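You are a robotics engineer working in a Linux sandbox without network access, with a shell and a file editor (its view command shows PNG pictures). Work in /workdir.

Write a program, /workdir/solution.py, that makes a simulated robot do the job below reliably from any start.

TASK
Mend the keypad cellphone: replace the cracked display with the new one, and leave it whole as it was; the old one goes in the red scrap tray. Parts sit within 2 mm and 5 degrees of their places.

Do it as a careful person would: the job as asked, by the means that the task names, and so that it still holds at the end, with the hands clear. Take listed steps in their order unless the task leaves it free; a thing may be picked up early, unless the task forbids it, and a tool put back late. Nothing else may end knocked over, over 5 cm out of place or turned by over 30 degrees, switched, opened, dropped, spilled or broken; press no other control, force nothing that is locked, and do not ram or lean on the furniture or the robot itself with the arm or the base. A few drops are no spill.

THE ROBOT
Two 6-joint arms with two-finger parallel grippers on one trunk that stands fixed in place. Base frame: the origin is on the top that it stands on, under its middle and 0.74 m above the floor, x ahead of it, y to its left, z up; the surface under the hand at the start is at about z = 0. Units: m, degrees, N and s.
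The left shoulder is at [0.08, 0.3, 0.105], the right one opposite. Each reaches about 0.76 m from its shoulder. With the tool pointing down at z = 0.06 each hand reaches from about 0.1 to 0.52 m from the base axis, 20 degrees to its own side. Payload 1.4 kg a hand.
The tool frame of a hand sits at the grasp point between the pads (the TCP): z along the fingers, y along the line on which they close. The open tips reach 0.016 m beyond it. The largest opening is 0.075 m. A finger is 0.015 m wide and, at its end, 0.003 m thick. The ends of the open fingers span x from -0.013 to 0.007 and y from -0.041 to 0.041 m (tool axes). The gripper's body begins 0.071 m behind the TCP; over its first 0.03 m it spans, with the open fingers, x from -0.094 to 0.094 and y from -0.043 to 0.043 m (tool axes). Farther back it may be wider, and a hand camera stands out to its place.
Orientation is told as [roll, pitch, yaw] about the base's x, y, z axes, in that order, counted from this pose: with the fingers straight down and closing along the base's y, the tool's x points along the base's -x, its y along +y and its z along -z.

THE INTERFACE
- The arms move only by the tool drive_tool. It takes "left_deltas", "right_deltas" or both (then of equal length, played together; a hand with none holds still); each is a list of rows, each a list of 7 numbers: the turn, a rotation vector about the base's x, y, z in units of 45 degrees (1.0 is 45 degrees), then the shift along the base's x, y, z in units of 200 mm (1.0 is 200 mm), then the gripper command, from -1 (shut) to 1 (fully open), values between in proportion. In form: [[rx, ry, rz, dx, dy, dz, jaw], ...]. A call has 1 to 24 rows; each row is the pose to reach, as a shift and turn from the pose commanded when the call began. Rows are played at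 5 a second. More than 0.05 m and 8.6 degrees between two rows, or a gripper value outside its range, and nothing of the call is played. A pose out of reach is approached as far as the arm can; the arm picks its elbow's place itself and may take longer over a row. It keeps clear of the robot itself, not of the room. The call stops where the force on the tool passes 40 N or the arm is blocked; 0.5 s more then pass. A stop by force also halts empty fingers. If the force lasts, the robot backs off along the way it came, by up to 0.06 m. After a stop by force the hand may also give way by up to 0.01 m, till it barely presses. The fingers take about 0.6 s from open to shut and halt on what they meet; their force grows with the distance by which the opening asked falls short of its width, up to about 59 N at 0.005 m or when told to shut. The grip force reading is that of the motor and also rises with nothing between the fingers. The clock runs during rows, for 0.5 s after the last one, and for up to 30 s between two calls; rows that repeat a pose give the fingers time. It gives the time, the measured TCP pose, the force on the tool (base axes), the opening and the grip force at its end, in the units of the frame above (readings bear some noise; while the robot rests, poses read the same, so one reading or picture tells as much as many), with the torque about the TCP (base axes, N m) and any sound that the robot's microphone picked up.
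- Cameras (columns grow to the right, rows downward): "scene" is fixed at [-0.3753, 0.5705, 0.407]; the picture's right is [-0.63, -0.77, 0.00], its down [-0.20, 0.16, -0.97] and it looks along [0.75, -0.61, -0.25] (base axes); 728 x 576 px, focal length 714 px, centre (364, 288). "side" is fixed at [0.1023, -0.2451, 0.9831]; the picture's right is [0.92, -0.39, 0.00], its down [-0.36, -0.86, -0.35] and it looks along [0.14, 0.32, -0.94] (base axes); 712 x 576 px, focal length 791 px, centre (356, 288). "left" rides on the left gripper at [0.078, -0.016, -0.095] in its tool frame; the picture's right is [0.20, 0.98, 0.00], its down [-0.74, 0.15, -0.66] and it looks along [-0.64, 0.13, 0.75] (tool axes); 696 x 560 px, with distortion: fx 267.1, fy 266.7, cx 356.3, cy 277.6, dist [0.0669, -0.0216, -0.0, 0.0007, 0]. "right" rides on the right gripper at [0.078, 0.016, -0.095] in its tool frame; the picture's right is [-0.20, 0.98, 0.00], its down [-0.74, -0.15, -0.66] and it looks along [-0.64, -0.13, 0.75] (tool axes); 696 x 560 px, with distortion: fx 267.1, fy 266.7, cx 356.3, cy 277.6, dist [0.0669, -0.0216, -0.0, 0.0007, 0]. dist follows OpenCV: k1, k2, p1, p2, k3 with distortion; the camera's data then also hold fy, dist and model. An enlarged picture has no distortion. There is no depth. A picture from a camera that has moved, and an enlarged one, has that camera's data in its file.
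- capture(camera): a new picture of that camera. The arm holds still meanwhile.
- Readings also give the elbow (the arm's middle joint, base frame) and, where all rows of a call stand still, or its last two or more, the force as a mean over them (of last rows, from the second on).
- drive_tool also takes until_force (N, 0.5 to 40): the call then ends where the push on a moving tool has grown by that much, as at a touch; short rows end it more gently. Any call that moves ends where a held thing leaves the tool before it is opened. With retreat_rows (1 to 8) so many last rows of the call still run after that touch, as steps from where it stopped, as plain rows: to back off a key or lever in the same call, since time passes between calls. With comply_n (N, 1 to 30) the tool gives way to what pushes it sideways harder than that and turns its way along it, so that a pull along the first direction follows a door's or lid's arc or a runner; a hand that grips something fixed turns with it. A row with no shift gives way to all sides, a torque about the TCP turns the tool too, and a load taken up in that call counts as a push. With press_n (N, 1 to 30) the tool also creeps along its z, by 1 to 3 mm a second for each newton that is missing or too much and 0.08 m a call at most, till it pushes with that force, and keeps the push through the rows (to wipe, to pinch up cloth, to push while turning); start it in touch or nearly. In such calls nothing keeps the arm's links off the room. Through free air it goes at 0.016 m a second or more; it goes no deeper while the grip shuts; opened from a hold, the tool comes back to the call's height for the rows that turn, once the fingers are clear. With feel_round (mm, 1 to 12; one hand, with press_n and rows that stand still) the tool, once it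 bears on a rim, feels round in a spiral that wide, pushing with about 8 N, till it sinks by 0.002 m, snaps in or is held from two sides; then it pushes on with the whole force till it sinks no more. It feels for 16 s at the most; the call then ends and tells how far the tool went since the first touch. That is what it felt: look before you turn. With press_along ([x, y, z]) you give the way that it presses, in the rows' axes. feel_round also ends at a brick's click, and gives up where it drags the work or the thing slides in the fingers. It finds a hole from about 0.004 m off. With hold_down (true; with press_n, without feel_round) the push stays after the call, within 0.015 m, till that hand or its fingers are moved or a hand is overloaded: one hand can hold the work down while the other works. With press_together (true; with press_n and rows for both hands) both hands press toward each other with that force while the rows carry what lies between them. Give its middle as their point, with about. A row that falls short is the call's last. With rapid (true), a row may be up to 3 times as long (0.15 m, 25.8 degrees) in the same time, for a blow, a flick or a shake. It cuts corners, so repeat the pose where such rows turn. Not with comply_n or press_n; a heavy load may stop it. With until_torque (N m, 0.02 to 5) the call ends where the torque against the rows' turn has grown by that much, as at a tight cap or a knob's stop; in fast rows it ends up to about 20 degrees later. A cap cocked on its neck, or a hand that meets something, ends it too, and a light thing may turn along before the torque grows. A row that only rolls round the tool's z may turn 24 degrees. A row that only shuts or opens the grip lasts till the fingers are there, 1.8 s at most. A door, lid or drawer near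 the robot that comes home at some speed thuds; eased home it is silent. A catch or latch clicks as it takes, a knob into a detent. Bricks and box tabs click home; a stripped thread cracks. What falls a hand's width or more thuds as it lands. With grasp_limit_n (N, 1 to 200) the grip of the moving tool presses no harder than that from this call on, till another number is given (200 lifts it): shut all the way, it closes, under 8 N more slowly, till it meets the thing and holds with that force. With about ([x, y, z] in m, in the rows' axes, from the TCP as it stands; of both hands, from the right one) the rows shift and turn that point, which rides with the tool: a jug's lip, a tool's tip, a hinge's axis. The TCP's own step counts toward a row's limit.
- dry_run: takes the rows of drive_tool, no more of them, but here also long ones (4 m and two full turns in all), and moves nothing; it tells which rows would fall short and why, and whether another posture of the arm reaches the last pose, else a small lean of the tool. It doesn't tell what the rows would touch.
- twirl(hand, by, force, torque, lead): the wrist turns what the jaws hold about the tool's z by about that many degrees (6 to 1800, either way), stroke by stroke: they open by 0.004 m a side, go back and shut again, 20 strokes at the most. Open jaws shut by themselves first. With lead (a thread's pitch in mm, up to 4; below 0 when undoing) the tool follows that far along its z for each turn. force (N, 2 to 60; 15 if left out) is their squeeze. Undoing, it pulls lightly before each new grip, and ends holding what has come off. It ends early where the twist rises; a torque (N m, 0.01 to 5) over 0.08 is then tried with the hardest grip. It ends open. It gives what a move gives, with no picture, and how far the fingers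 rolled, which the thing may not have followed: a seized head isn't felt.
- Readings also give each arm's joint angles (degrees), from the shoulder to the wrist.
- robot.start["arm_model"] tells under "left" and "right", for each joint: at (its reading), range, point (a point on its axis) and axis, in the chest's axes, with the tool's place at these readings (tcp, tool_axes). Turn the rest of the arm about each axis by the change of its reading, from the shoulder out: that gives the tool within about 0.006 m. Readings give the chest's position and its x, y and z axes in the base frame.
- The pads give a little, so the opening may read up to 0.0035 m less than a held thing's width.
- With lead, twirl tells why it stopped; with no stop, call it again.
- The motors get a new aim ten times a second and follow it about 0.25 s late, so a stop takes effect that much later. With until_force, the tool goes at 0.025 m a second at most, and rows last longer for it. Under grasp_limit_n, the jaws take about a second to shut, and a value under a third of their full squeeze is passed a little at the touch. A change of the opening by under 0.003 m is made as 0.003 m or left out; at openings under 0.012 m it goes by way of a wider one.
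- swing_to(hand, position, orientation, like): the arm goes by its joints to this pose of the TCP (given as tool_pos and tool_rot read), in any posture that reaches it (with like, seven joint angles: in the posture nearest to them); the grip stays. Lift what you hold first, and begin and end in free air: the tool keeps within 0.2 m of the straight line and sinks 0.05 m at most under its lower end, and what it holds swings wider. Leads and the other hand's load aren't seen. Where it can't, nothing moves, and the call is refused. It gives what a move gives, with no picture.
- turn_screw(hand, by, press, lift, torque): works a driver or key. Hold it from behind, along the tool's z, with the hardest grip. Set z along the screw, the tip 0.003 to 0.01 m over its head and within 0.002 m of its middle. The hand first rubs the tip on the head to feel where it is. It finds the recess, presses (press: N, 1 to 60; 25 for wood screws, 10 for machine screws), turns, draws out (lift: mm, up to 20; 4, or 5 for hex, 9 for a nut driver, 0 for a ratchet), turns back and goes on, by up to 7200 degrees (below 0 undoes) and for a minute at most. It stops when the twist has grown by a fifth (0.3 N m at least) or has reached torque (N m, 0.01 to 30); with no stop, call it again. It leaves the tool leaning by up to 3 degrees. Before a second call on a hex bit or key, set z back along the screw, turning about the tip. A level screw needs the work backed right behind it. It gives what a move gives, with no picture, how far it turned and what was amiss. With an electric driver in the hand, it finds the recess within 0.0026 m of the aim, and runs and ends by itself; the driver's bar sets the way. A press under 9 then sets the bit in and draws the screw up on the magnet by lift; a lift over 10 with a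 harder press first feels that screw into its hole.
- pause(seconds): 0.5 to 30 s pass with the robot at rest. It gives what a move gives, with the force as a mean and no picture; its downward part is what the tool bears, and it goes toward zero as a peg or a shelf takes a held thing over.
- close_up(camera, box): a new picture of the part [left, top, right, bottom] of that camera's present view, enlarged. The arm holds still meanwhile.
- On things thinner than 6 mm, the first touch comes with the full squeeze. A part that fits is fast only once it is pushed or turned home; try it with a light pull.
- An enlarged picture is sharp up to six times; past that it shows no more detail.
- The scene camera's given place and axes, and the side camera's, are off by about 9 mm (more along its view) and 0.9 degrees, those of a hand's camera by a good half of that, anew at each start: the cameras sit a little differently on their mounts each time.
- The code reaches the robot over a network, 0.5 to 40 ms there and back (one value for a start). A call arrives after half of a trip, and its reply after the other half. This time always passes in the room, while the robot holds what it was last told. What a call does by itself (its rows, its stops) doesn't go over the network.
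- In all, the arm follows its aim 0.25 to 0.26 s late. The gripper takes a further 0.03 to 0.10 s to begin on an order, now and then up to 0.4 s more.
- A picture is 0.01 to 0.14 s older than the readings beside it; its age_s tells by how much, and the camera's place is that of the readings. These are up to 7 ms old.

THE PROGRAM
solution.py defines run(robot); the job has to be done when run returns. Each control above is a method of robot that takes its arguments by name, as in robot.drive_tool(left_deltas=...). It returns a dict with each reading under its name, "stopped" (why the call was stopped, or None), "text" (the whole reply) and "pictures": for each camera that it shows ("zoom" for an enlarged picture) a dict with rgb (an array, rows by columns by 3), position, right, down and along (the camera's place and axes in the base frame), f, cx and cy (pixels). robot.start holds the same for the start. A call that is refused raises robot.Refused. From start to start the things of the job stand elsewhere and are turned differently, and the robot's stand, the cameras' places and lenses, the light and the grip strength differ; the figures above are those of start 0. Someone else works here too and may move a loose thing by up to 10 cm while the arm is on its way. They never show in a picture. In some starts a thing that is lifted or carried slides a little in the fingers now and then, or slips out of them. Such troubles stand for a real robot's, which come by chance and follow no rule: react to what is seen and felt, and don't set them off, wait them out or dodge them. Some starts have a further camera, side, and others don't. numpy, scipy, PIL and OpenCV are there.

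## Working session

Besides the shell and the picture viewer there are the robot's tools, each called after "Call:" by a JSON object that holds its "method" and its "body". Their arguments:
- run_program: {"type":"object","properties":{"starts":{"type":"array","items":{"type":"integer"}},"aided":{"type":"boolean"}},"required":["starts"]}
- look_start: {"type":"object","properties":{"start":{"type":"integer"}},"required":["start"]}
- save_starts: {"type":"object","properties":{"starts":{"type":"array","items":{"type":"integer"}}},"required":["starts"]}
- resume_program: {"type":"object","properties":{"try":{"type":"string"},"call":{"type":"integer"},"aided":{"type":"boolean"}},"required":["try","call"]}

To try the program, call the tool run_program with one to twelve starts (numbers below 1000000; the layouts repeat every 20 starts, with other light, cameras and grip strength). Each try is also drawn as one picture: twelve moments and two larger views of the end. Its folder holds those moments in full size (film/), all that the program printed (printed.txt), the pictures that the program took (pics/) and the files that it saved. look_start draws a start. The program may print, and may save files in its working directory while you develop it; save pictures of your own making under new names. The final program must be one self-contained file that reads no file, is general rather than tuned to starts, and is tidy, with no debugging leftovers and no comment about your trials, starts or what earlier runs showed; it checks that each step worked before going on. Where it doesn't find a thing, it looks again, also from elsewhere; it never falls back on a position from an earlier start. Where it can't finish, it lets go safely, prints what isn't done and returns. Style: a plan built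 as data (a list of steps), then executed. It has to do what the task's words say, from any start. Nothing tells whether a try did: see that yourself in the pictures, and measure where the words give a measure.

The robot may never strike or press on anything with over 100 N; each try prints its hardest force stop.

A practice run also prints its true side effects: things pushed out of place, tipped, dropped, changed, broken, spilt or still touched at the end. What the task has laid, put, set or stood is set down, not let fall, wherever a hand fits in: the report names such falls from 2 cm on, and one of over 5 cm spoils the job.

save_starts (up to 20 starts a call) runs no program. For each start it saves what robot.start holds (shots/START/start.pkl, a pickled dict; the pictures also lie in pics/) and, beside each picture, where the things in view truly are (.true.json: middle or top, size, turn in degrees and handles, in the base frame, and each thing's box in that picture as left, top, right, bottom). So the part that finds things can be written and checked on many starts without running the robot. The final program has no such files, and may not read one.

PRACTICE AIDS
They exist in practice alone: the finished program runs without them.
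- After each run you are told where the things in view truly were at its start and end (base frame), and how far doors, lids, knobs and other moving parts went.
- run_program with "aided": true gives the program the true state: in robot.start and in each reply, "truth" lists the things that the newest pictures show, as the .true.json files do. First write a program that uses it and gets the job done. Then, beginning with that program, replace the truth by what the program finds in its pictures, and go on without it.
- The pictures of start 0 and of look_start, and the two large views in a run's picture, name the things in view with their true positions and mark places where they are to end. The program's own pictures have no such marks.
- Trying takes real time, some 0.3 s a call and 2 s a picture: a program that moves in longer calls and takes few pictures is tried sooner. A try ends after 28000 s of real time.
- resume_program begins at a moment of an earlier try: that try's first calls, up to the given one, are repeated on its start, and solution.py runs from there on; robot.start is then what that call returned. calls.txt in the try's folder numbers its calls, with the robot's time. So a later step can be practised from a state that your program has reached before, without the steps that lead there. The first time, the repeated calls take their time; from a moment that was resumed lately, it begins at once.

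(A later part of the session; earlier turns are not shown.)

Call:
{"method": "run_program", "body": {"starts": [28,39,35,33,48,54], "aided": true}}

```text
start 28: the program ran to its end; ended at 555 s after 357 calls; force stops 0; side effects: none; picture: runs/023_start28/film.png
truly, at the start (base frame, m): new display middle [0.204, -0.001, 0.014], turned -81.0 degrees; grey chassis middle [0.305, 0.11, 0.031], turned -90.0 degrees; red back cover middle [0.305, 0.11, 0.035], turned -90.0 degrees; scrap top [0.365, -0.12, 0.004], turned -90.0 degrees; ribbed parts rest middle [0.3, 0.335, 0.006], turned -90.0 degrees; red scrap tray middle [0.365, -0.12, 0.013], turned -90.0 degrees; leaflet middle [0.584, 0.02, 0.133], turned -77.0 degrees; spare part rest middle [0.204, -0.001, 0.006], turned -81.0 degrees
truly, at the end (base frame, m): new display middle [0.305, 0.092, 0.025], turned -90.0 degrees; grey chassis middle [0.305, 0.11, 0.031], turned -90.0 degrees; red back cover middle [0.305, 0.11, 0.035], turned -90.0 degrees; cracked display middle [0.367, -0.119, 0.006], turned -90.0 degrees; scrap top [0.365, -0.12, 0.004], turned -90.0 degrees; ribbed parts rest middle [0.3, 0.335, 0.006], turned -90.0 degrees; red scrap tray middle [0.365, -0.12, 0.013], turned -90.0 degrees; spare part rest middle [0.204, -0.001, 0.006], turned -81.0 degrees; leaflet middle [0.584, 0.02, 0.133], turned -77.0 degrees
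The new display is in, the phone is whole again, and the cracked display lies in the scrap tray.
calls 357 t 555.0 cpu 38

start 39: the program ran to its end; ended at 543 s after 379 calls; force stops 0; side effects: none; picture: runs/023_start39/film.png
truly, at the start (base frame, m): new display middle [0.236, 0.005, 0.014], turned -111.0 degrees; grey chassis middle [0.355, 0.11, 0.031], turned -90.0 degrees; red back cover middle [0.355, 0.11, 0.035], turned -90.0 degrees; scrap top [0.415, -0.12, 0.004], turned -90.0 degrees; ribbed parts rest middle [0.35, 0.335, 0.006], turned -90.0 degrees; red scrap tray middle [0.415, -0.12, 0.013], turned -90.0 degrees; leaflet middle [0.627, 0.161, 0.133], turned -89.0 degrees; spare part rest middle [0.236, 0.005, 0.006], turned -111.0 degrees
truly, at the end (base frame, m): new display middle [0.355, 0.092, 0.025], turned -90.0 degrees; white battery middle [0.355, 0.107, 0.034], turned -90.0 degrees; grey chassis middle [0.355, 0.11, 0.031], turned -90.0 degrees; red back cover middle [0.355, 0.11, 0.035], turned -90.0 degrees; cracked display middle [0.416, -0.12, 0.006], turned -90.0 degrees; scrap top [0.415, -0.12, 0.004], turned -90.0 degrees; ribbed parts rest middle [0.35, 0.335, 0.006], turned -90.0 degrees; red scrap tray middle [0.415, -0.12, 0.013], turned -90.0 degrees; leaflet middle [0.627, 0.161, 0.133], turned -89.0 degrees; spare part rest middle [0.236, 0.005, 0.006], turned -111.0 degrees
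309 put_in battery !! the battery slipped from the fingers
The new display is in, the phone is whole again, and the cracked display lies in the scrap tray.
calls 379 t 543.2 cpu 41

start 35: the program ran to its end; ended at 572 s after 386 calls; force stops 0; side effects: none; picture: runs/023_start35/film.png
truly, at the start (base frame, m): new display middle [0.184, 0.037, 0.014], turned -120.0 degrees; grey chassis middle [0.305, 0.11, 0.031], turned -90.0 degrees; red back cover middle [0.305, 0.11, 0.035], turned -90.0 degrees; scrap top [0.365, -0.12, 0.004], turned -90.0 degrees; ribbed parts rest middle [0.3, 0.335, 0.006], turned -90.0 degrees; leaflet middle [0.565, 0.158, 0.133], turned -96.0 degrees; red scrap tray middle [0.365, -0.12, 0.013], turned -90.0 degrees; spare part rest middle [0.184, 0.037, 0.006], turned -120.0 degrees
truly, at the end (base frame, m): new display middle [0.305, 0.092, 0.025], turned -90.0 degrees; grey chassis middle [0.305, 0.11, 0.031], turned -90.0 degrees; red back cover middle [0.305, 0.11, 0.035], turned -90.0 degrees; cracked display middle [0.367, -0.122, 0.006], turned -90.0 degrees; scrap top [0.364, -0.12, 0.004], turned -90.0 degrees; ribbed parts rest middle [0.3, 0.335, 0.006], turned -90.0 degrees; red scrap tray middle [0.364, -0.12, 0.013], turned -90.0 degrees; leaflet middle [0.565, 0.158, 0.133], turned -96.0 degrees; spare part rest middle [0.184, 0.037, 0.006], turned -120.0 degrees
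162 discard cracked display !! the cracked display is not where it was
184 discard cracked display !! the cracked display slipped from the fingers
The new display is in, the phone is whole again, and the cracked display lies in the scrap tray.
calls 386 t 571.6 cpu 49

start 33: the program ran to its end; ended at 516 s after 348 calls; force stops 0; side effects: none; picture: runs/023_start33/film.png
truly, at the start (base frame, m): new display middle [0.136, 0.044, 0.014], turned -101.0 degrees; grey chassis middle [0.255, 0.11, 0.031], turned -90.0 degrees; red back cover middle [0.255, 0.11, 0.035], turned -90.0 degrees; scrap top [0.315, -0.12, 0.004], turned -90.0 degrees; leaflet middle [0.545, 0.2, 0.133], turned -92.0 degrees; ribbed parts rest middle [0.25, 0.335, 0.006], turned -90.0 degrees; red scrap tray middle [0.315, -0.12, 0.013], turned -90.0 degrees; spare part rest middle [0.136, 0.044, 0.006], turned -101.0 degrees
truly, at the end (base frame, m): new display middle [0.255, 0.092, 0.025], turned -91.0 degrees; grey chassis middle [0.255, 0.11, 0.031], turned -90.0 degrees; red back cover middle [0.255, 0.11, 0.035], turned -90.0 degrees; cracked display middle [0.31, -0.119, 0.006], turned -89.0 degrees; scrap top [0.309, -0.12, 0.004], turned -90.0 degrees; ribbed parts rest middle [0.25, 0.335, 0.006], turned -90.0 degrees; leaflet middle [0.545, 0.2, 0.133], turned -92.0 degrees; red scrap tray middle [0.309, -0.12, 0.013], turned -90.0 degrees; spare part rest middle [0.136, 0.044, 0.006], turned -101.0 degrees
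The new display is in, the phone is whole again, and the cracked display lies in the scrap tray.
calls 348 t 515.8 cpu 36

start 48: the program ran to its end; ended at 525 s after 360 calls; force stops 0; side effects: none; picture: runs/023_start48/film.png
truly, at the start (base frame, m): new display middle [0.204, -0.001, 0.014], turned -81.0 degrees; grey chassis middle [0.305, 0.11, 0.031], turned -90.0 degrees; red back cover middle [0.305, 0.11, 0.035], turned -90.0 degrees; scrap top [0.365, -0.12, 0.004], turned -90.0 degrees; ribbed parts rest middle [0.3, 0.335, 0.006], turned -90.0 degrees; red scrap tray middle [0.365, -0.12, 0.013], turned -90.0 degrees; leaflet middle [0.584, 0.02, 0.133], turned -77.0 degrees; spare part rest middle [0.204, -0.001, 0.006], turned -81.0 degrees
truly, at the end (base frame, m): new display middle [0.305, 0.092, 0.025], turned -90.0 degrees; grey chassis middle [0.305, 0.11, 0.031], turned -90.0 degrees; red back cover middle [0.305, 0.11, 0.035], turned -90.0 degrees; cracked display middle [0.364, -0.114, 0.006], turned -91.0 degrees; scrap top [0.365, -0.12, 0.004], turned -90.0 degrees; ribbed parts rest middle [0.3, 0.335, 0.006], turned -90.0 degrees; red scrap tray middle [0.365, -0.12, 0.013], turned -90.0 degrees; spare part rest middle [0.204, -0.001, 0.006], turned -81.0 degrees; leaflet middle [0.584, 0.02, 0.133], turned -77.0 degrees
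182 discard cracked display !! the cracked display slipped from the fingers
The new display is in, the phone is whole again, and the cracked display lies in the scrap tray.
calls 360 t 524.8 cpu 40

start 54: the program ran to its end; ended at 629 s after 430 calls; force stops 0; side effects: none; picture: runs/023_start54/film.png
truly, at the start (base frame, m): new display middle [0.232, -0.067, 0.014], turned -75.0 degrees; grey chassis middle [0.355, 0.11, 0.031], turned -90.0 degrees; red back cover middle [0.355, 0.11, 0.035], turned -90.0 degrees; scrap top [0.415, -0.12, 0.004], turned -90.0 degrees; ribbed parts rest middle [0.35, 0.335, 0.006], turned -90.0 degrees; red scrap tray middle [0.415, -0.12, 0.013], turned -90.0 degrees; spare part rest middle [0.232, -0.067, 0.006], turned -75.0 degrees; leaflet middle [0.634, 0.042, 0.133], turned -88.0 degrees
truly, at the end (base frame, m): new display middle [0.355, 0.092, 0.025], turned -90.0 degrees; long green board middle [0.356, 0.11, 0.029], turned -90.0 degrees; white battery middle [0.355, 0.107, 0.034], turned -90.0 degrees; grey chassis middle [0.355, 0.11, 0.031], turned -90.0 degrees; red back cover middle [0.355, 0.11, 0.035], turned -90.0 degrees; cracked display middle [0.414, -0.12, 0.006], turned -90.0 degrees; scrap top [0.415, -0.12, 0.004], turned -90.0 degrees; ribbed parts rest middle [0.35, 0.335, 0.006], turned -90.0 degrees; red scrap tray middle [0.415, -0.12, 0.013], turned -90.0 degrees; spare part rest middle [0.232, -0.067, 0.006], turned -75.0 degrees; leaflet middle [0.634, 0.042, 0.133], turned -88.0 degrees
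245 put_in board !! the board slipped from the fingers
The new display is in, the phone is whole again, and the cracked display lies in the scrap tray.
calls 430 t 628.6 cpu 47
```

```bash
cd /workdir; python3 dev/digest.py 023; grep -h "HOLD board" runs/023_*/log.txt | cut -c1-80; grep -h "MISS board" runs/023_*/log.txt | cut -c1-120; grep -E '^ *(23[0-9]|24[0-9]|25[0-9]|26[0-9]|27[0-9]) ' runs/023_start54/log.txt | cut -c1-200
```

```text
28 tilt 4 grasp 6 3 2 1 2 2 2 1 3 2 3 | guide 2+1 3+1 2+1 3+1 4+1 | seat 0.3/-0.5 0.5/0.2 0.1/-0.1 0.3/0.7 0.1/-0.3 | low |
33 tilt 2 grasp 3 2 3 2 4 2 2 2 3 2 3 | guide 1+1 2+1 2+1 3+1 2+1 | seat 0.1/-0.5 0.3/0.3 0.1/-0.1 0.5/0.4 0.1/0.2 | low |
35 tilt 4 grasp 4 2 3 1 2 0 4 3 3 1 2 3 4 | guide 3+1 3+1 2+1 3+1 4+2 | seat 0.2/-0.5 1.4/0.7 0.1/-0.2 0.5/0.6 0.2/-0.5 | low phon54 ribb65 boar66 crac4 new64 | 162:cracked display is not where it was 184:cracked display slipped from the fingers
39 tilt 6 grasp 3 2 2 1 3 3 2 2 2 3 3 3 | guide 5+0 6+1 3+1 0+0 3+1 2+1 | seat 0.4/0.3 0.3/0.1 0.0/-0.1 0.1/0.5 0.0/-0.2 | low | 309:battery slipped from the fingers
48 tilt 4 grasp 3 3 5 3 2 4 3 2 2 4 4 | guide 2+1 2+1 3+1 5+1 4+1 | seat 0.4/0.1 0.5/0.3 0.3/-0.0 0.1/0.4 0.0/0.1 | low | 182:cracked display slipped from the fingers
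54 tilt 3 grasp 2 3 4 2 4 3 4 1 2 3 2 3 | guide 5+1 7+1 10+7 2+1 8+2 | seat 0.6/-0.6 0.5/0.3 0.4/1.7 0.1/0.7 0.1/-0.1 | low phon67 ribb65 | 245:board slipped from the fingers
 125 HOLD board [-0.86 -0.19 0.32 0.57 0.50 -0.30] tilt [-0.80 3.95 0.00] shift 
 234 HOLD board [1.66 -0.14 0.45 0.10 -0.57 0.08] tilt [-0.96 4.05 0.00] shift [
 121 HOLD board [-0.35 0.02 -0.37 0.06 -0.03 0.50] tilt [1.61 1.75 0.00] shift [
 232 HOLD board [-1.31 0.03 -0.00 -0.26 0.04 -0.03] tilt [1.48 1.88 0.00] shift 
 120 HOLD board [-0.88 -0.25 0.14 0.93 0.70 -0.36] tilt [3.54 -1.12 0.00] shift 
 262 HOLD board [-0.26 -0.09 0.73 -0.32 0.19 -0.06] tilt [3.53 -1.07 0.00] shift
 118 HOLD board [-1.18 -0.08 -0.04 0.33 0.83 -0.01] tilt [0.38 5.63 0.00] shift 
 236 HOLD board [-0.20 -0.06 0.21 0.07 -0.08 0.07] tilt [0.08 5.68 0.00] shift [
 124 HOLD board [0.29 0.00 -0.25 0.10 0.06 -0.32] tilt [-0.83 4.09 0.00] shift [
 233 HOLD board [-0.65 0.03 -0.05 -0.11 -0.21 -0.40] tilt [-0.92 4.05 0.00] shif
 123 HOLD board [-0.92 -0.04 -0.08 0.14 0.04 0.25] tilt [1.96 2.64 0.00] shift [
 261 HOLD board [-0.54 -0.05 0.12 -0.01 0.37 -0.13] tilt [1.69 2.54 0.00] shift 
 243 MISS board [-0.20 0.73 5.00 -0.15 0.51 -0.11] hold [1.99 -0.04 0.22 0.17 -0.58 0.12]
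 245 MISS board [0.57 0.29 4.91 0.37 0.41 -0.14] hold [1.64 0.05 0.35 -0.12 -0.73 0.09]
 247 MISS board [0.44 -0.24 4.76 0.21 -0.15 0.11] hold [1.68 0.04 0.50 -0.23 -0.62 0.08]
 250 MISS board [0.21 0.09 0.03 0.70 -0.06 0.15] hold [1.87 0.26 0.14 -0.82 -0.80 0.10]
 240 MISS board [-1.10 0.67 5.06 0.12 1.08 0.64] hold [-1.16 0.03 -0.38 0.05 -0.02 -0.02]
 242 MISS board [0.17 0.32 6.62 0.37 -0.06 -0.05] hold [-1.29 0.02 -0.22 -0.04 -0.01 -0.03]
 245 MISS board [0.53 0.35 0.09 0.01 -0.12 -0.08] hold [-1.29 -0.03 -0.23 0.19 0.00 0.05]
 270 MISS board [1.08 -0.07 4.86 0.87 -0.03 0.01] hold [-0.31 0.40 0.90 -1.36 -0.12 -0.10]
 272 MISS board [-0.44 -0.79 4.91 -0.71 -0.01 0.08] hold [-0.03 0.03 0.68 -0.27 0.07 0.05]
 274 MISS board [-0.43 -0.22 4.26 -0.00 -0.09 0.09] hold [-0.04 0.17 0.68 -0.72 -0.05 -0.08]
 277 MISS board [-0.70 -0.05 -0.06 0.97 -0.09 0.02] hold [0.05 0.55 0.21 -1.63 -0.36 0.01]
 244 MISS board [-0.81 0.39 3.81 0.61 0.93 -0.31] hold [0.12 -0.12 -0.10 0.50 -0.00 0.04]
 246 MISS board [-0.49 -0.39 3.51 0.99 0.17 0.25] hold [0.18 0.13 -0.30 -0.67 -0.25 -0.01]
 248 MISS board [0.56 0.18 7.13 -0.67 -0.23 0.44] hold [-0.22 -0.11 0.21 0.27 -0.01 0.04]
 250 MISS board [-1.38 -0.40 3.89 0.50 0.25 0.12] hold [0.27 0.14 -0.43 -0.76 -0.30 -0.03]
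 252 MISS board [0.65 0.43 5.85 -0.31 -0.06 -0.04] hold [-0.11 -0.00 0.04 0.12 -0.11 0.00]
 254 MISS board [0.38 -0.08 5.61 0.10 -0.04 -0.10] hold [-0.22 -0.02 0.24 -0.06 -0.03 -0.03]
 257 MISS board [0.31 0.34 0.02 0.61 0.12 -0.11] hold [0.03 0.20 -0.25 -0.57 -0.17 -0.00]
 241 MISS board [-3.75 1.22 5.47 0.49 1.15 0.25] hold [-0.54 -0.01 -0.24 0.14 -0.24 -0.29]
 243 MISS board [-0.22 0.28 5.39 -0.22 0.02 0.35] hold [-0.56 -0.02 -0.25 0.12 -0.22 -0.27]
 246 MISS board [-0.44 0.11 0.26 -0.09 -0.05 0.45] hold [-0.53 0.01 -0.32 -0.01 -0.18 -0.28]
 269 MISS board [-0.21 1.06 6.57 0.32 1.08 0.07] hold [-0.32 -0.08 -0.13 0.42 0.42 -0.06]
 271 MISS board [-1.33 -0.48 4.00 1.20 0.52 0.79] hold [-0.21 0.21 -0.39 -1.06 0.12 -0.37]
 273 MISS board [0.78 -0.09 6.96 -0.94 -0.52 -0.09] hold [-0.59 -0.08 0.28 0.02 0.52 -0.10]
 275 MISS board [-0.41 0.44 3.47 -0.64 0.24 -0.33] hold [-0.30 -0.07 -0.15 0.38 0.40 -0.06]
 277 MISS board [-1.08 -0.94 4.69 1.02 0.54 -0.31] hold [-0.27 0.16 -0.26 -0.65 0.22 -0.09]
 279 MISS board [0.85 0.09 6.74 -0.40 -0.47 0.12] hold [-0.55 -0.02 0.09 0.06 0.39 -0.10]
 281 MISS board [0.03 0.34 5.12 -0.35 0.05 0.07] hold [-0.32 0.01 -0.14 0.11 0.36 -0.11]
 284 MISS board [-0.01 -0.00 0.27 0.24 -0.15 0.03] hold [-0.33 0.27 -0.18 -0.77 0.54 -0.05]
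 230   search q230 new display 0.94/121 moved [0.09 0.04 -0.09 -0.13 -0.07 0.07] at [356.08 83.00 23.90 0.07 0.06 -92.54] 0.1s
 230   track q230 phone 0.88/455 moved [-0.11 -0.07 -0.01 0.04 -0.00 0.04] at [356.43 101.14 -0.01 0.04 -0.00 -92.63] 0.0s
 230 MISS new display [0.13 0.50 0.91 0.04 0.06 0.09] hold [0.13 -0.85 -1.25 2.29 0.45 -0.15]
 231    l 3x[0.00 0.00 0.00 0.00 0.00 0.00]  T [356.60 82.30 40.76 2.43 0.31 -92.68] F [-3.0, 2.7, -1.0] gap 38.2  
 232    l 7x[-1.21 0.89 18.00 0.00 0.00 0.00]  T [355.30 82.80 55.56 2.22 0.41 -92.78] F [0.3, -0.2, -2.1] gap 38.2  
 232 -- seated new display t=339.2
 233   track q233 new display 0.96/138 moved [0.31 0.02 0.25 -0.00 -0.87 0.01] at [355.58 82.85 23.25 -0.00 -0.87 -92.62] 0.0s
 233   track q233 phone 0.87/493 moved [0.26 -0.60 0.79 -0.10 -0.12 -0.08] at [355.79 100.91 0.79 -0.10 -0.12 -92.70] 0.0s
 233 SEATED new display True [0.09 0.61 -0.58 0.10 -0.75 0.08]
 233 truth new display [355.0, 92.0, 25.0] -90.0 0; grey chassis [250.0, 190.0, 6.0] -90.0 0; red back cover [428.0, 334.0, 10.0] -90.0 0; spare part rest [232.0, -67.0, 6.0] -75.0 0; red scrap tray [
 233 == put_in board t=339.2
 233 -- pick_up board left t=339.2
 233 -- grasp left board board t=339.2
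 234    l 5x[0.00 0.00 24.44 -0.00 0.00 -0.00]  T [355.20 83.70 79.56 2.12 0.51 -92.68] F [-0.7, -0.6, -2.2] gap 38.2  
 235    l 16x[-1.64 269.36 0.44 1.73 0.57 -0.05]  T [352.00 353.90 81.66 -0.85 0.27 -92.69] F [1.1, -1.1, 0.2] gap 25.2  
 236   search q236 board 0.99/290 moved [0.48 0.56 -0.84 0.23 -0.19 -0.01] at [353.22 335.73 13.09 0.03 0.29 -92.74] 0.3s
 237    l 5x[2.02 -1.28 -1.66 -0.03 -0.87 -0.04]  T [354.00 352.00 80.46 -0.05 0.38 -92.99] F [2.8, 0.6, 0.8] gap 25.2  
 238    l 5x[0.01 0.54 -34.08 -0.10 -0.07 0.25]  T [353.60 353.00 48.06 0.35 0.38 -92.79] F [-0.2, -0.2, 1.0] gap 25.2  
 239   search q239 board 0.98/265 moved [1.12 -0.03 -0.54 -0.24 -0.17 -0.10] at [353.14 334.61 12.54 -0.22 0.12 -92.84] 0.2s
 240    l 10x[0.29 -1.26 -12.19 -0.17 0.52 -0.04]  T [353.70 351.10 36.36 -0.14 0.30 -92.69] F [-0.2, 0.0, 1.9] gap 25.2  
 241   track q241 board 0.98/258 moved [-0.47 -0.26 -0.43 0.15 0.02 0.13] at [352.90 335.10 12.12 -0.07 0.14 -92.71] 0.0s
 242    l 20x[0.00 0.00 -13.01 0.00 0.00 0.00] {'until_force': 5} T [354.80 351.20 29.46 -0.24 0.40 -92.79] F [-0.1, -0.4, 3.5] gap 25.2 stopped in row 14 (left hand): the force on the tool changed by
 243    l 20x[0.00 0.00 -13.01 0.00 0.00 0.00] {'until_force': 5} T [354.80 351.00 29.56 0.06 0.40 -92.79] F [-2.6, 0.3, 0.9] gap 25.4 stopped in row 6 (left hand): the force on the tool changed by as
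 244    l 3x[0.00 0.00 0.00 0.00 0.00 0.00] {'grasp_limit_n': 20} T [354.90 350.80 29.66 0.06 0.11 -92.68] F [1.8, -0.1, 3.3] gap 17.1  
 245    l 7x[-1.48 -0.25 16.00 0.00 0.00 0.00]  T [354.00 351.10 43.56 0.06 0.10 -92.68] F [-1.6, 0.0, -1.9] gap 0.0 stopped in row 7 (left hand): the held thing left the tool; the commanded pose is n
 245 !! Lost('the board slipped from the fingers')
 245 truth new display [355.0, 92.0, 25.0] -90.0 0; long green board [351.0, 335.0, 13.0] -89.0 0; white battery [276.0, 335.0, 15.0] -90.0 0; grey chassis [250.0, 190.0, 6.0] -90.0 0; red back cover 
 245 == recover  t=359.4
 246    l 5x[0.00 0.00 36.44 0.00 0.00 0.00]  T [353.60 350.20 78.86 -0.04 0.21 -92.78] F [0.9, 0.3, -1.6] gap 0.0  
 246 -- find_again board t=360.9
 246 -- find board   t=360.9
 247    l 10x[-25.34 -17.66 50.50 0.04 3.00 39.65]  T [329.80 332.00 130.26 -1.36 2.23 -53.52] F [-0.5, 0.5, -1.0] gap 0.0  
 248   search q248 board 0.98/330 moved [11.25 19.00 11.34 0.10 0.75 -38.45] at [351.76 334.25 11.34 0.10 0.75 -91.97] 0.3s
 248   search q248 board 0.98/330 moved [11.24 18.99 -2.63 0.15 0.78 -38.43] at [351.75 334.25 11.37 0.15 0.78 -91.95] 0.4s
 248   search q248 board 0.98/330 moved [11.25 18.99 -16.64 0.13 0.78 -38.43] at [351.76 334.25 11.36 0.13 0.78 -91.95] 0.4s
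 249   search q249 board 0.99/330 moved [0.14 0.18 -0.50 -0.16 -0.18 -0.12] at [351.94 334.11 10.84 -0.06 0.57 -92.08] 0.3s
 249 truth new display [355.0, 92.0, 25.0] -90.0 0; long green board [351.0, 335.0, 13.0] -89.0 0; white battery [276.0, 335.0, 15.0] -90.0 0; grey chassis [250.0, 190.0, 6.0] -90.0 0; red back cover 
 249 == put_in board t=363.5
 249 -- pick_up board left t=363.5
 249 -- grasp left board board t=363.5
 250    l 10x[22.77 18.92 -50.26 0.77 -2.71 -38.55]  T [350.20 351.40 80.36 -0.41 0.87 -91.11] F [0.3, -0.4, 0.0] gap 25.0  
 251   search q251 board 0.99/287 moved [-1.81 0.79 2.45 0.08 -0.11 0.06] at [352.79 335.87 13.30 0.01 0.46 -92.02] 0.3s
 252    l 5x[3.18 1.32 -0.36 -0.38 -0.44 -0.93]  T [353.50 353.90 80.16 0.06 0.81 -92.01] F [-3.3, -0.7, -0.5] gap 25.0  
 253    l 5x[-0.12 -1.31 -33.52 -0.36 0.06 -0.03]  T [353.90 353.10 47.66 0.26 0.51 -92.20] F [0.9, -0.9, 1.3] gap 25.0  
 254   search q254 board 0.98/267 moved [0.50 -0.01 -0.93 -0.13 -0.36 -0.06] at [352.77 335.37 12.36 -0.12 0.10 -92.08] 0.3s
 255    l 10x[-0.28 -0.56 -11.98 -0.33 0.33 0.05]  T [353.60 352.10 35.36 -0.24 0.41 -92.29] F [1.1, -0.2, 1.5] gap 25.0  
 256   track q256 board 0.98/255 moved [0.03 0.11 -0.02 0.08 0.03 0.08] at [352.88 335.34 12.34 -0.04 0.13 -92.00] 0.0s
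 257    l 20x[0.00 0.00 -11.78 0.00 0.00 0.00] {'until_force': 5} T [353.00 352.80 29.46 -0.24 0.41 -92.19] F [3.4, -0.4, 4.0] gap 25.0 stopped in row 16 (left hand): the force on the tool changed by 
 258    l 20x[0.00 0.00 -11.78 0.00 0.00 0.00] {'until_force': 5} T [353.10 352.00 29.16 -0.24 0.51 -92.30] F [-2.8, 0.1, 0.1] gap 25.0 stopped in row 5 (left hand): the force on the tool changed by a
 259    l 3x[0.00 0.00 0.00 0.00 0.00 0.00] {'grasp_limit_n': 20} T [353.80 353.00 30.06 -0.04 0.11 -92.18] F [1.2, -0.4, 1.0] gap 17.1  
 260    l 7x[-1.48 -0.27 16.00 0.00 0.00 0.00]  T [352.60 351.60 43.66 -0.14 0.11 -92.38] F [1.7, 0.2, -1.4] gap 17.1  
 261   search q261 board 0.96/181 moved [-0.06 0.33 0.48 0.01 -0.39 -0.04] at [351.92 333.99 26.42 -0.13 -0.26 -92.24] 0.1s
 261 HOLD board [-0.54 -0.05 0.12 -0.01 0.37 -0.13] tilt [1.69 2.54 0.00] shift [0.00 0.00 -0.64]
 261 -- guide_in board t=382.9
 262    l 5x[0.00 0.00 22.34 0.00 0.00 0.00]  T [352.30 352.20 65.16 0.16 0.11 -92.28] F [-0.5, -0.7, -2.0] gap 17.1  
 263    l 14x[4.35 -233.67 0.84 -1.38 1.76 -0.62]  SEAT [2.05 1.36 23.92 0.18 -0.46 -0.62] F [-2.1, 1.6, -0.9] gap 17.1  
 264   search q264 board 0.92/178 moved [-0.05 -0.06 -0.00 0.13 0.06 0.08] at [357.08 98.96 51.72 0.21 -0.52 -93.25] 0.1s
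 264   search q264 phone 0.86/387 moved [-0.15 -1.37 -1.11 -0.47 0.28 -0.05] at [354.43 101.12 -0.32 -0.57 0.15 -92.76] 0.5s
 265    l 5x[-2.20 1.83 -3.16 0.76 0.63 0.55]  SEAT [-0.32 -0.31 21.44 0.10 -0.26 -0.00] F [0.0, -1.0, 2.1] gap 17.1  
 266    l 5x[0.20 -0.37 -7.64 0.32 -0.05 0.08]  SEAT [0.19 -2.34 14.04 -0.19 0.04 0.10] F [-0.1, 0.4, 1.7] gap 17.1  
 267   search q267 board 0.97/181 moved [0.21 0.11 -0.21 -0.12 -0.24 -0.09] at [352.85 100.62 40.83 -0.31 -0.20 -92.76] 0.1s
 267   search q267 phone 0.87/301 moved [0.20 -0.23 -0.52 0.55 -0.15 -0.07] at [354.86 100.72 -0.52 0.55 -0.15 -92.84] 0.3s
 268    l 10x[1.18 0.12 -9.04 0.00 -0.83 -0.02]  SEAT [-1.08 1.78 6.23 0.54 0.75 0.45] F [-0.3, 0.7, 2.0] gap 17.1  
 269   search q269 board 0.95/182 moved [-0.37 -0.17 0.47 -0.44 0.14 -0.06] at [355.98 102.26 33.71 0.10 0.89 -92.44] 0.1s
 269   track q269 phone 0.90/319 moved [-1.11 0.42 0.14 -0.22 -0.20 0.33] at [354.78 101.99 0.14 -0.22 -0.20 -92.50] 0.0s
 269 MISS board [-0.21 1.06 6.57 0.32 1.08 0.07] hold [-0.32 -0.08 -0.13 0.42 0.42 -0.06]
 270    l 10x[-0.71 0.08 -1.32 -1.03 0.29 -0.06]  SEAT [-0.97 -0.66 4.23 -0.27 0.19 0.39] F [2.2, -0.9, 2.3] gap 17.1  
 271   search q271 board 0.88/184 moved [-0.19 0.23 0.18 1.47 0.29 0.30] at [354.60 103.34 31.41 1.21 0.48 -91.82] 0.1s
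 271   track q271 phone 0.92/319 moved [0.19 0.05 0.41 0.00 -0.03 -0.10] at [355.02 101.97 0.41 0.00 -0.03 -92.62] 0.0s
 271 MISS board [-1.33 -0.48 4.00 1.20 0.52 0.79] hold [-0.21 0.21 -0.39 -1.06 0.12 -0.37]
 272    l 10x[0.80 -1.01 0.70 -0.38 1.15 -0.82]  SEAT [0.09 0.50 6.98 0.17 -0.10 0.21] F [0.3, 0.2, 1.3] gap 17.1  
 273   search q273 board 0.96/180 moved [0.50 -0.11 -0.55 -1.08 -0.40 -0.26] at [355.38 101.39 33.43 -0.90 -0.49 -92.66] 0.1s
 273   track q273 phone 0.91/310 moved [-0.21 0.50 -0.54 0.04 0.03 0.04] at [355.53 102.18 -0.54 0.04 0.03 -92.58] 0.0s
 273 MISS board [0.78 -0.09 6.96 -0.94 -0.52 -0.09] hold [-0.59 -0.08 0.28 0.02 0.52 -0.10]
 274    l 10x[-0.10 0.42 -1.23 0.41 -0.92 0.09]  SEAT [-0.02 0.46 3.58 -0.25 0.08 -0.20] F [0.3, -1.4, 0.3] gap 17.1  
 275   search q275 board 0.95/182 moved [-0.32 -0.13 0.40 -0.35 0.12 -0.04] at [355.84 102.48 30.98 -0.60 0.19 -92.82] 0.1s
 275   track q275 phone 0.89/318 moved [0.10 -0.09 0.51 0.04 -0.04 0.09] at [355.40 102.07 0.51 0.04 -0.04 -92.49] 0.0s
 275 MISS board [-0.41 0.44 3.47 -0.64 0.24 -0.33] hold [-0.30 -0.07 -0.15 0.38 0.40 -0.06]
 276    l 10x[-0.53 -0.17 1.29 -0.20 -0.55 0.28]  SEAT [-1.07 -0.91 4.74 -0.04 0.33 -0.34] F [2.0, -2.4, 0.2] gap 17.1  
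 277   search q277 board 0.95/182 moved [-0.08 0.08 0.05 1.03 0.18 0.03] at [354.60 103.29 31.79 0.99 0.51 -92.79] 0.1s
 277   track q277 phone 0.91/319 moved [-0.06 0.10 0.10 -0.03 -0.03 0.00] at [355.48 102.16 0.10 -0.03 -0.03 -92.49] 0.0s
 277 MISS board [-1.08 -0.94 4.69 1.02 0.54 -0.31] hold [-0.27 0.16 -0.26 -0.65 0.22 -0.09]
 278    l 10x[0.89 -0.75 0.18 -0.43 1.02 0.17]  SEAT [0.71 -0.04 6.53 0.34 -0.25 0.11] F [-0.9, -0.1, 1.6] gap 17.1  
 279   search q279 board 0.97/181 moved [0.33 -0.04 -0.30 -0.71 -0.16 0.01] at [355.38 101.15 33.23 -0.37 -0.41 -92.37] 0.1s
 279   track q279 phone 0.92/309 moved [0.15 -0.14 -0.51 0.04 0.06 -0.01] at [355.35 102.03 -0.51 0.04 0.06 -92.49] 0.0s
 279 MISS board [0.85 0.09 6.74 -0.40 -0.47 0.12] hold [-0.55 -0.02 0.09 0.06 0.39 -0.10]
```

```bash
cd /workdir; awk '$1>=284 && $1<=375' runs/023_start54/log.txt | grep -vE "search|track" | cut -c1-210
```

```text
 284 MISS board [-0.01 -0.00 0.27 0.24 -0.15 0.03] hold [-0.33 0.27 -0.18 -0.77 0.54 -0.05]
 285    l 3x[0.00 0.00 0.00 0.00 0.00 0.00]  T [355.70 119.20 44.55 -0.63 0.29 -92.57] F [-0.5, -0.2, 0.7] gap 30.1  
 286    l 7x[-1.28 0.78 18.00 0.00 0.00 0.00]  T [356.50 119.80 59.25 -0.33 0.09 -92.47] F [0.0, -1.4, -2.0] gap 30.1  
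 286 -- seated board t=420.1
 287 SEATED board True [-0.20 0.48 0.26 0.22 -0.07 -0.05]
 287 truth new display [355.0, 92.0, 25.0] -90.0 0; long green board [356.0, 110.0, 29.0] -90.0 0; white battery [276.0, 335.0, 15.0] -90.0 0; grey chassis [250.0, 190.0, 6.0] -90.0 0; red back cover [428.0, 33
 287 == put_in chassis t=420.1
 287 -- pick_up chassis left t=420.1
 287 -- grasp left chassis chassis t=420.1
 288    l 5x[-0.00 0.00 20.75 -0.00 -0.00 0.00]  T [355.30 120.30 80.25 -0.43 0.19 -92.47] F [0.5, -0.3, -1.8] gap 30.1  
 289    l 8x[-106.72 59.00 -0.25 -0.21 -0.36 -0.57]  T [247.60 178.60 81.55 -0.20 0.01 -93.57] F [2.5, -0.6, 1.4] gap 54.2  
 291    l 5x[1.35 0.81 -1.55 -0.67 -0.49 0.48]  T [250.00 180.20 80.45 0.20 -0.49 -92.86] F [1.2, -1.8, 0.5] gap 54.2  
 292    l 5x[-1.13 -0.61 -45.85 -0.14 -0.12 -0.24]  T [248.70 179.50 34.75 0.70 -0.79 -93.15] F [0.6, -0.3, 1.2] gap 54.2  
 294    l 10x[0.03 -0.11 -9.87 0.51 0.47 0.02]  T [249.00 178.30 26.45 0.50 -0.19 -93.36] F [0.2, 0.0, 1.1] gap 54.2  
 296    l 10x[0.15 1.49 -1.49 -0.03 0.51 0.39]  T [248.90 181.10 24.05 -0.28 -0.18 -92.36] F [0.2, -1.2, 0.9] gap 54.2  
 298    l 10x[0.23 -0.63 -5.57 -0.06 -0.19 -0.37]  T [249.80 180.20 18.95 0.11 -0.19 -92.56] F [-0.7, 0.3, 0.6] gap 54.2  
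 300    l 3x[0.00 0.00 0.00 0.00 0.00 0.00] {'grasp_limit_n': 200} T [249.70 180.20 18.65 -0.09 -0.19 -92.56] F [-3.3, 1.4, 1.9] gap 46.1  
 301    l 7x[-1.27 0.80 16.00 0.00 0.00 0.00]  T [248.90 179.80 32.25 -0.09 -0.29 -92.76] F [0.7, -0.4, -2.1] gap 46.1  
 302 HOLD chassis [0.08 -0.03 -0.19 0.32 0.03 0.23] tilt [1.80 2.51 0.00] shift [0.00 0.00 -0.05]
 302 -- guide_in chassis t=438.9
 303    l 5x[0.00 0.00 33.75 -0.00 0.00 -0.00]  T [249.00 180.50 66.85 -0.09 -0.29 -92.76] F [-0.6, 0.4, -1.6] gap 46.1  
 304    l 9x[106.24 -78.41 -0.85 0.14 -0.26 0.45]  SEAT [0.58 -1.01 24.10 0.45 -0.54 -0.13] F [-3.3, 2.2, -1.3] gap 46.1  
 306    l 5x[2.07 -0.00 -1.26 0.64 0.48 0.11]  SEAT [1.05 0.04 22.31 -0.40 0.24 -0.26] F [-4.2, 2.7, -1.4] gap 46.1  
 307    l 5x[-0.03 1.20 -8.45 -0.10 -0.39 0.16]  SEAT [-0.60 -0.97 14.51 -0.50 0.24 -0.06] F [0.1, 0.8, 1.5] gap 46.1  
 309    l 10x[0.43 -0.07 -9.78 -0.36 -0.73 0.05]  SEAT [-2.12 0.76 5.09 0.27 0.49 -0.06] F [0.6, -0.8, 0.9] gap 46.1  
 310 MISS chassis [-2.68 0.76 6.55 -0.28 -0.11 -0.16] hold [0.10 -0.07 -0.25 0.37 -0.01 0.30]
 311    l 10x[-0.74 -2.54 -0.98 0.04 -0.18 0.11]  SEAT [0.40 -0.14 6.45 0.23 0.10 -0.37] F [-0.2, -1.2, 1.6] gap 46.1  
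 312 MISS chassis [0.34 0.26 4.84 0.79 0.53 -0.20] hold [0.10 -0.08 -0.26 0.39 -0.02 0.30]
 313    l 20x[0.00 0.00 -10.84 0.00 0.00 0.00] {'until_force': 5} SEAT [-0.44 0.53 1.94 0.78 0.43 -0.09] F [1.8, -2.9, 2.6] gap 46.1 stopped in row 9 (left hand): the force on the tool changed by as much as was
 314    l 20x[0.00 0.00 -10.84 0.00 0.00 0.00] {'until_force': 5} SEAT [0.57 -0.46 1.74 0.68 0.53 -0.30] F [-2.4, 1.8, 0.6] gap 46.1 stopped in row 11 (left hand): the force on the tool changed by as much as wa
 315 MISS chassis [-0.51 -0.19 3.36 -0.15 0.10 -0.28] hold [0.11 -0.09 -0.32 0.46 -0.09 0.31]
 316    l 10x[0.06 -0.29 1.47 -0.07 -0.07 0.21]  SEAT [-0.10 1.60 5.26 -0.22 -0.18 0.43] F [-0.2, -1.0, 1.3] gap 46.1  
 317 MISS chassis [1.25 0.90 3.95 0.63 0.47 0.43] hold [0.12 -0.10 -0.34 0.41 -0.11 0.25]
 318    l 10x[-0.42 1.23 0.88 -0.36 0.56 -0.41]  SEAT [0.57 -0.30 5.05 0.12 0.26 0.14] F [0.7, -0.5, 1.3] gap 46.1  
 319 MISS chassis [0.18 0.03 5.16 0.13 0.18 0.19] hold [0.11 -0.08 -0.25 0.34 -0.08 0.28]
 320    l 20x[0.00 0.00 -11.16 0.00 0.00 0.00] {'until_force': 5} SEAT [-0.06 -0.01 1.56 0.03 0.28 0.19] F [0.7, -0.6, 3.1] gap 46.1 stopped in row 11 (left hand): the force on the tool changed by as much as wa
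 321    l 20x[0.00 0.00 -11.16 0.00 0.00 0.00] {'until_force': 5} SEAT [-0.02 0.06 1.76 0.23 0.18 0.19] F [-3.9, 2.9, -1.2] gap 46.1 stopped in row 4 (left hand): the force on the tool changed by as much as was
 322 MISS chassis [-0.12 -0.23 2.97 -0.73 -0.45 -0.06] hold [0.09 -0.14 -0.23 0.52 0.01 0.31]
 323    l 10x[-0.01 -0.15 1.88 0.34 -0.69 0.06]  SEAT [-0.54 -0.35 5.67 -0.14 -0.05 -0.27] F [1.0, -2.7, 1.3] gap 46.1  
 324 MISS chassis [-0.43 -0.37 5.55 0.05 0.00 -0.30] hold [0.11 -0.11 -0.26 0.40 -0.06 0.26]
 325    l 20x[0.00 0.00 -11.55 0.00 0.00 0.00] {'until_force': 5} SEAT [-0.40 -0.21 3.55 0.25 -0.10 -0.39] F [-1.3, 0.4, 1.1] gap 46.1 stopped in row 9 (left hand): the force on the tool changed by as much as w
 326    l 20x[0.00 0.00 -11.55 0.00 0.00 0.00] {'until_force': 5} SEAT [-0.78 -0.06 3.45 0.16 -0.20 -0.19] F [-3.2, 1.5, 0.0] gap 46.1 stopped in row 8 (left hand): the force on the tool changed by as much as w
 327 MISS chassis [-0.64 -0.14 3.54 0.15 -0.14 -0.16] hold [0.13 -0.07 -0.30 0.36 -0.08 0.25]
 328    l 10x[0.08 -0.48 1.28 0.08 0.09 0.10]  SEAT [-0.06 0.38 6.44 0.14 0.15 -0.27] F [-0.8, 0.0, 0.8] gap 46.1  
 329 MISS chassis [0.01 0.62 5.15 1.01 0.51 -0.06] hold [0.12 -0.06 -0.31 0.34 -0.08 0.23]
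 330    l 20x[0.00 0.00 -11.15 0.00 0.00 0.00] {'until_force': 5} SEAT [-0.23 -0.06 2.05 0.82 0.41 0.05] F [-1.8, 0.2, 2.1] gap 46.1 stopped in row 11 (left hand): the force on the tool changed by as much as wa
 331    l 20x[0.00 0.00 -11.15 0.00 0.00 0.00] {'until_force': 5} SEAT [0.28 -0.24 2.15 0.81 0.41 -0.05] F [2.5, -2.9, 3.4] gap 46.1 stopped in row 7 (left hand): the force on the tool changed by as much as was
 332 MISS chassis [-0.53 -0.11 3.25 0.09 0.13 -0.13] hold [0.14 -0.07 -0.33 0.28 -0.13 0.22]
 333    l 10x[0.06 -0.30 1.59 -0.08 0.06 0.07]  SEAT [-0.24 0.17 6.75 -0.01 0.13 -0.13] F [-0.6, -0.1, 0.9] gap 46.1  
 334 MISS chassis [0.12 0.08 6.87 -0.13 0.14 -0.18] hold [0.11 -0.10 -0.26 0.41 -0.05 0.25]
 335    l 20x[0.00 0.00 -12.87 0.00 0.00 0.00] {'until_force': 5} SEAT [0.09 -0.09 3.27 -0.03 0.24 -0.18] F [-1.9, 1.6, 0.2] gap 46.1 stopped in row 10 (left hand): the force on the tool changed by as much as w
 336    l 20x[0.00 0.00 -12.87 0.00 0.00 0.00] {'until_force': 5} SEAT [-0.53 0.38 3.47 -0.03 0.24 -0.08] F [-3.3, 1.7, -1.6] gap 46.1 stopped in row 2 (left hand): the force on the tool changed by as much as w
 337 MISS chassis [-0.18 0.19 3.42 -0.17 -0.01 -0.16] hold [0.09 -0.13 -0.22 0.47 -0.01 0.27]
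 338    l 10x[-0.14 -0.09 1.41 -0.00 -0.10 0.10]  SEAT [1.23 0.78 6.32 -0.06 -0.10 -0.05] F [-0.3, 0.2, 0.4] gap 46.1  
 339 MISS chassis [1.15 0.91 5.04 0.86 0.57 0.23] hold [0.13 -0.08 -0.31 0.41 -0.11 0.21]
 340    l 10x[-0.36 1.15 0.08 -0.46 0.82 -0.21]  SEAT [-0.47 -0.50 4.84 -0.14 -0.14 0.35] F [-1.6, 0.4, 0.3] gap 46.1  
 341 MISS chassis [-0.46 -0.47 6.54 -0.82 -0.56 0.17] hold [0.11 -0.10 -0.24 0.36 -0.08 0.22]
 342    l 20x[0.00 0.00 -12.54 0.00 0.00 0.00] {'until_force': 5} SEAT [-0.99 -1.29 5.44 -0.82 -0.36 0.17] F [-2.5, 3.1, -0.2] gap 46.1 stopped in row 6 (left hand): the force on the tool changed by as much as 
 343 MISS chassis [-1.04 -1.20 5.26 -0.97 -0.48 0.14] hold [0.10 -0.11 -0.26 0.41 -0.07 0.24]
 344    l 10x[0.61 -1.02 -0.03 0.37 -0.95 -0.04]  SEAT [-0.16 0.43 5.66 -0.09 -0.29 -0.16] F [-0.3, -1.2, 1.0] gap 46.1  
 345 MISS chassis [-0.18 0.07 5.66 -0.06 -0.17 -0.10] hold [0.13 -0.08 -0.34 0.39 -0.12 0.19]
 346    l 20x[0.00 0.00 -11.66 0.00 0.00 0.00] {'until_force': 5} SEAT [-0.18 0.00 3.26 0.04 -0.17 -0.10] F [0.2, -0.5, 2.5] gap 46.1 stopped in row 10 (left hand): the force on the tool changed by as much as w
 347    l 20x[0.00 0.00 -11.66 0.00 0.00 0.00] {'until_force': 5} SEAT [0.01 -0.52 3.06 -0.06 -0.07 -0.11] F [2.1, -1.7, 4.7] gap 46.1 stopped in row 8 (left hand): the force on the tool changed by as much as w
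 348 MISS chassis [-0.47 -0.28 3.06 -0.05 -0.12 -0.08] hold [0.14 -0.08 -0.35 0.37 -0.16 0.19]
 349    l 15x[0.00 0.00 0.00 0.00 0.00 0.00] {'press_n': 25, 'press_along': [0, 0, -1]} SEAT [-1.85 -2.18 -2.24 -0.15 0.07 -0.19] F [1.0, -1.4, 24.2] gap 46.1  ['heard: snap']
 350    l 3x[0.00 0.00 0.00 0.00 0.00 0.00]  T [355.50 101.10 31.62 0.62 -0.49 -92.44] F [-0.8, 0.3, 2.0] gap 59.0  
 351    l 7x[-1.24 0.84 18.00 0.00 0.00 0.00]  T [355.70 100.70 44.92 0.62 -0.39 -92.54] F [-0.2, -0.8, -2.6] gap 59.0  
 351 -- seated chassis t=512.1
 352 SEATED chassis True [-0.27 -0.25 1.72 -0.83 -0.37 -0.12]
 352 truth new display [355.0, 92.0, 25.0] -90.0 0; long green board [356.0, 110.0, 29.0] -90.0 0; white battery [276.0, 335.0, 15.0] -90.0 0; grey chassis [355.0, 110.0, 31.0] -90.0 0; red back cover [428.0, 3
 352 == put_in battery t=512.1
 352 -- pick_up battery left t=512.1
 352 -- grasp left battery battery t=512.1
 353    l 5x[0.00 -0.00 35.08 -0.00 0.00 -0.00]  T [354.90 101.00 79.42 0.52 -0.39 -92.54] F [0.0, 0.3, -0.8] gap 59.0  
 354    l 16x[-76.81 232.09 0.58 3.18 -0.86 0.08]  T [277.20 331.60 82.82 0.28 0.20 -91.80] F [2.5, -0.5, 1.4] gap 41.0  
 356    l 5x[0.22 1.16 -2.82 -0.46 1.12 -0.96]  T [277.40 334.50 79.62 -1.03 0.10 -92.79] F [-1.6, -0.8, -1.0] gap 41.0  
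 357    l 5x[0.26 -1.64 -29.73 -0.52 -0.18 0.05]  T [275.40 333.40 51.02 -1.13 -0.20 -92.98] F [0.9, -1.1, 0.9] gap 41.0  
 359    l 10x[2.40 -1.07 -12.05 -0.21 -0.39 0.26]  T [278.80 332.60 39.02 -0.73 -0.56 -92.66] F [0.3, 0.8, 1.3] gap 41.0  
 361    l 10x[-0.67 0.20 -5.63 0.18 -0.04 0.04]  T [279.30 333.10 33.32 -0.63 -0.17 -92.68] F [-0.2, -0.4, 1.9] gap 41.0  
 363    l 3x[0.00 0.00 0.00 0.00 0.00 0.00] {'grasp_limit_n': 200} T [279.10 333.30 33.42 -0.63 -0.27 -92.67] F [1.2, -1.2, 3.1] gap 32.8  
 364    l 7x[-1.48 -0.22 16.00 0.00 0.00 0.00]  T [278.50 332.30 48.42 -0.43 -0.47 -92.76] F [0.4, -0.8, -2.4] gap 32.8  
 365 HOLD battery [0.16 0.04 0.32 0.24 0.24 -0.18] tilt [1.05 3.08 0.00] shift [0.00 0.00 1.32]
 365 -- guide_in battery t=529.6
 366    l 5x[0.00 0.00 17.58 -0.00 0.00 -0.00]  T [278.70 332.80 65.42 -0.63 -0.47 -92.66] F [0.2, -1.1, -1.7] gap 32.8  
 367    l 16x[76.71 -234.41 0.58 -1.38 0.28 0.02]  SEAT [2.13 0.06 17.21 0.19 -0.73 -0.70] F [-3.8, 3.3, -1.1] gap 32.8  
 369    l 5x[-0.35 1.37 0.62 0.55 0.95 0.25]  SEAT [1.47 0.99 16.06 1.02 -1.20 1.22] F [-0.8, 0.4, -0.1] gap 32.8  
 370    l 5x[-0.35 0.97 -1.37 -0.01 0.08 -0.00]  SEAT [-0.07 0.25 14.86 0.82 -1.00 1.32] F [0.2, -0.9, 0.8] gap 32.8  
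 372    l 10x[1.03 0.91 -9.13 0.12 0.31 -0.12]  SEAT [-2.74 -1.12 7.75 0.12 0.34 0.76] F [-0.8, -0.3, 0.6] gap 32.8  
 373 MISS battery [-3.00 -0.65 8.18 0.13 0.65 0.73] hold [0.04 -0.09 0.54 -0.03 0.62 -0.54]
 374    l 10x[0.36 -2.68 -1.00 -0.58 0.08 -0.70]  SEAT [1.15 -0.70 7.28 0.33 0.55 0.03] F [0.4, 0.4, 1.2] gap 32.8  
 375 MISS battery [0.06 -0.47 7.11 0.23 0.46 0.14] hold [0.05 -0.08 0.51 0.03 0.65 -0.54]
```

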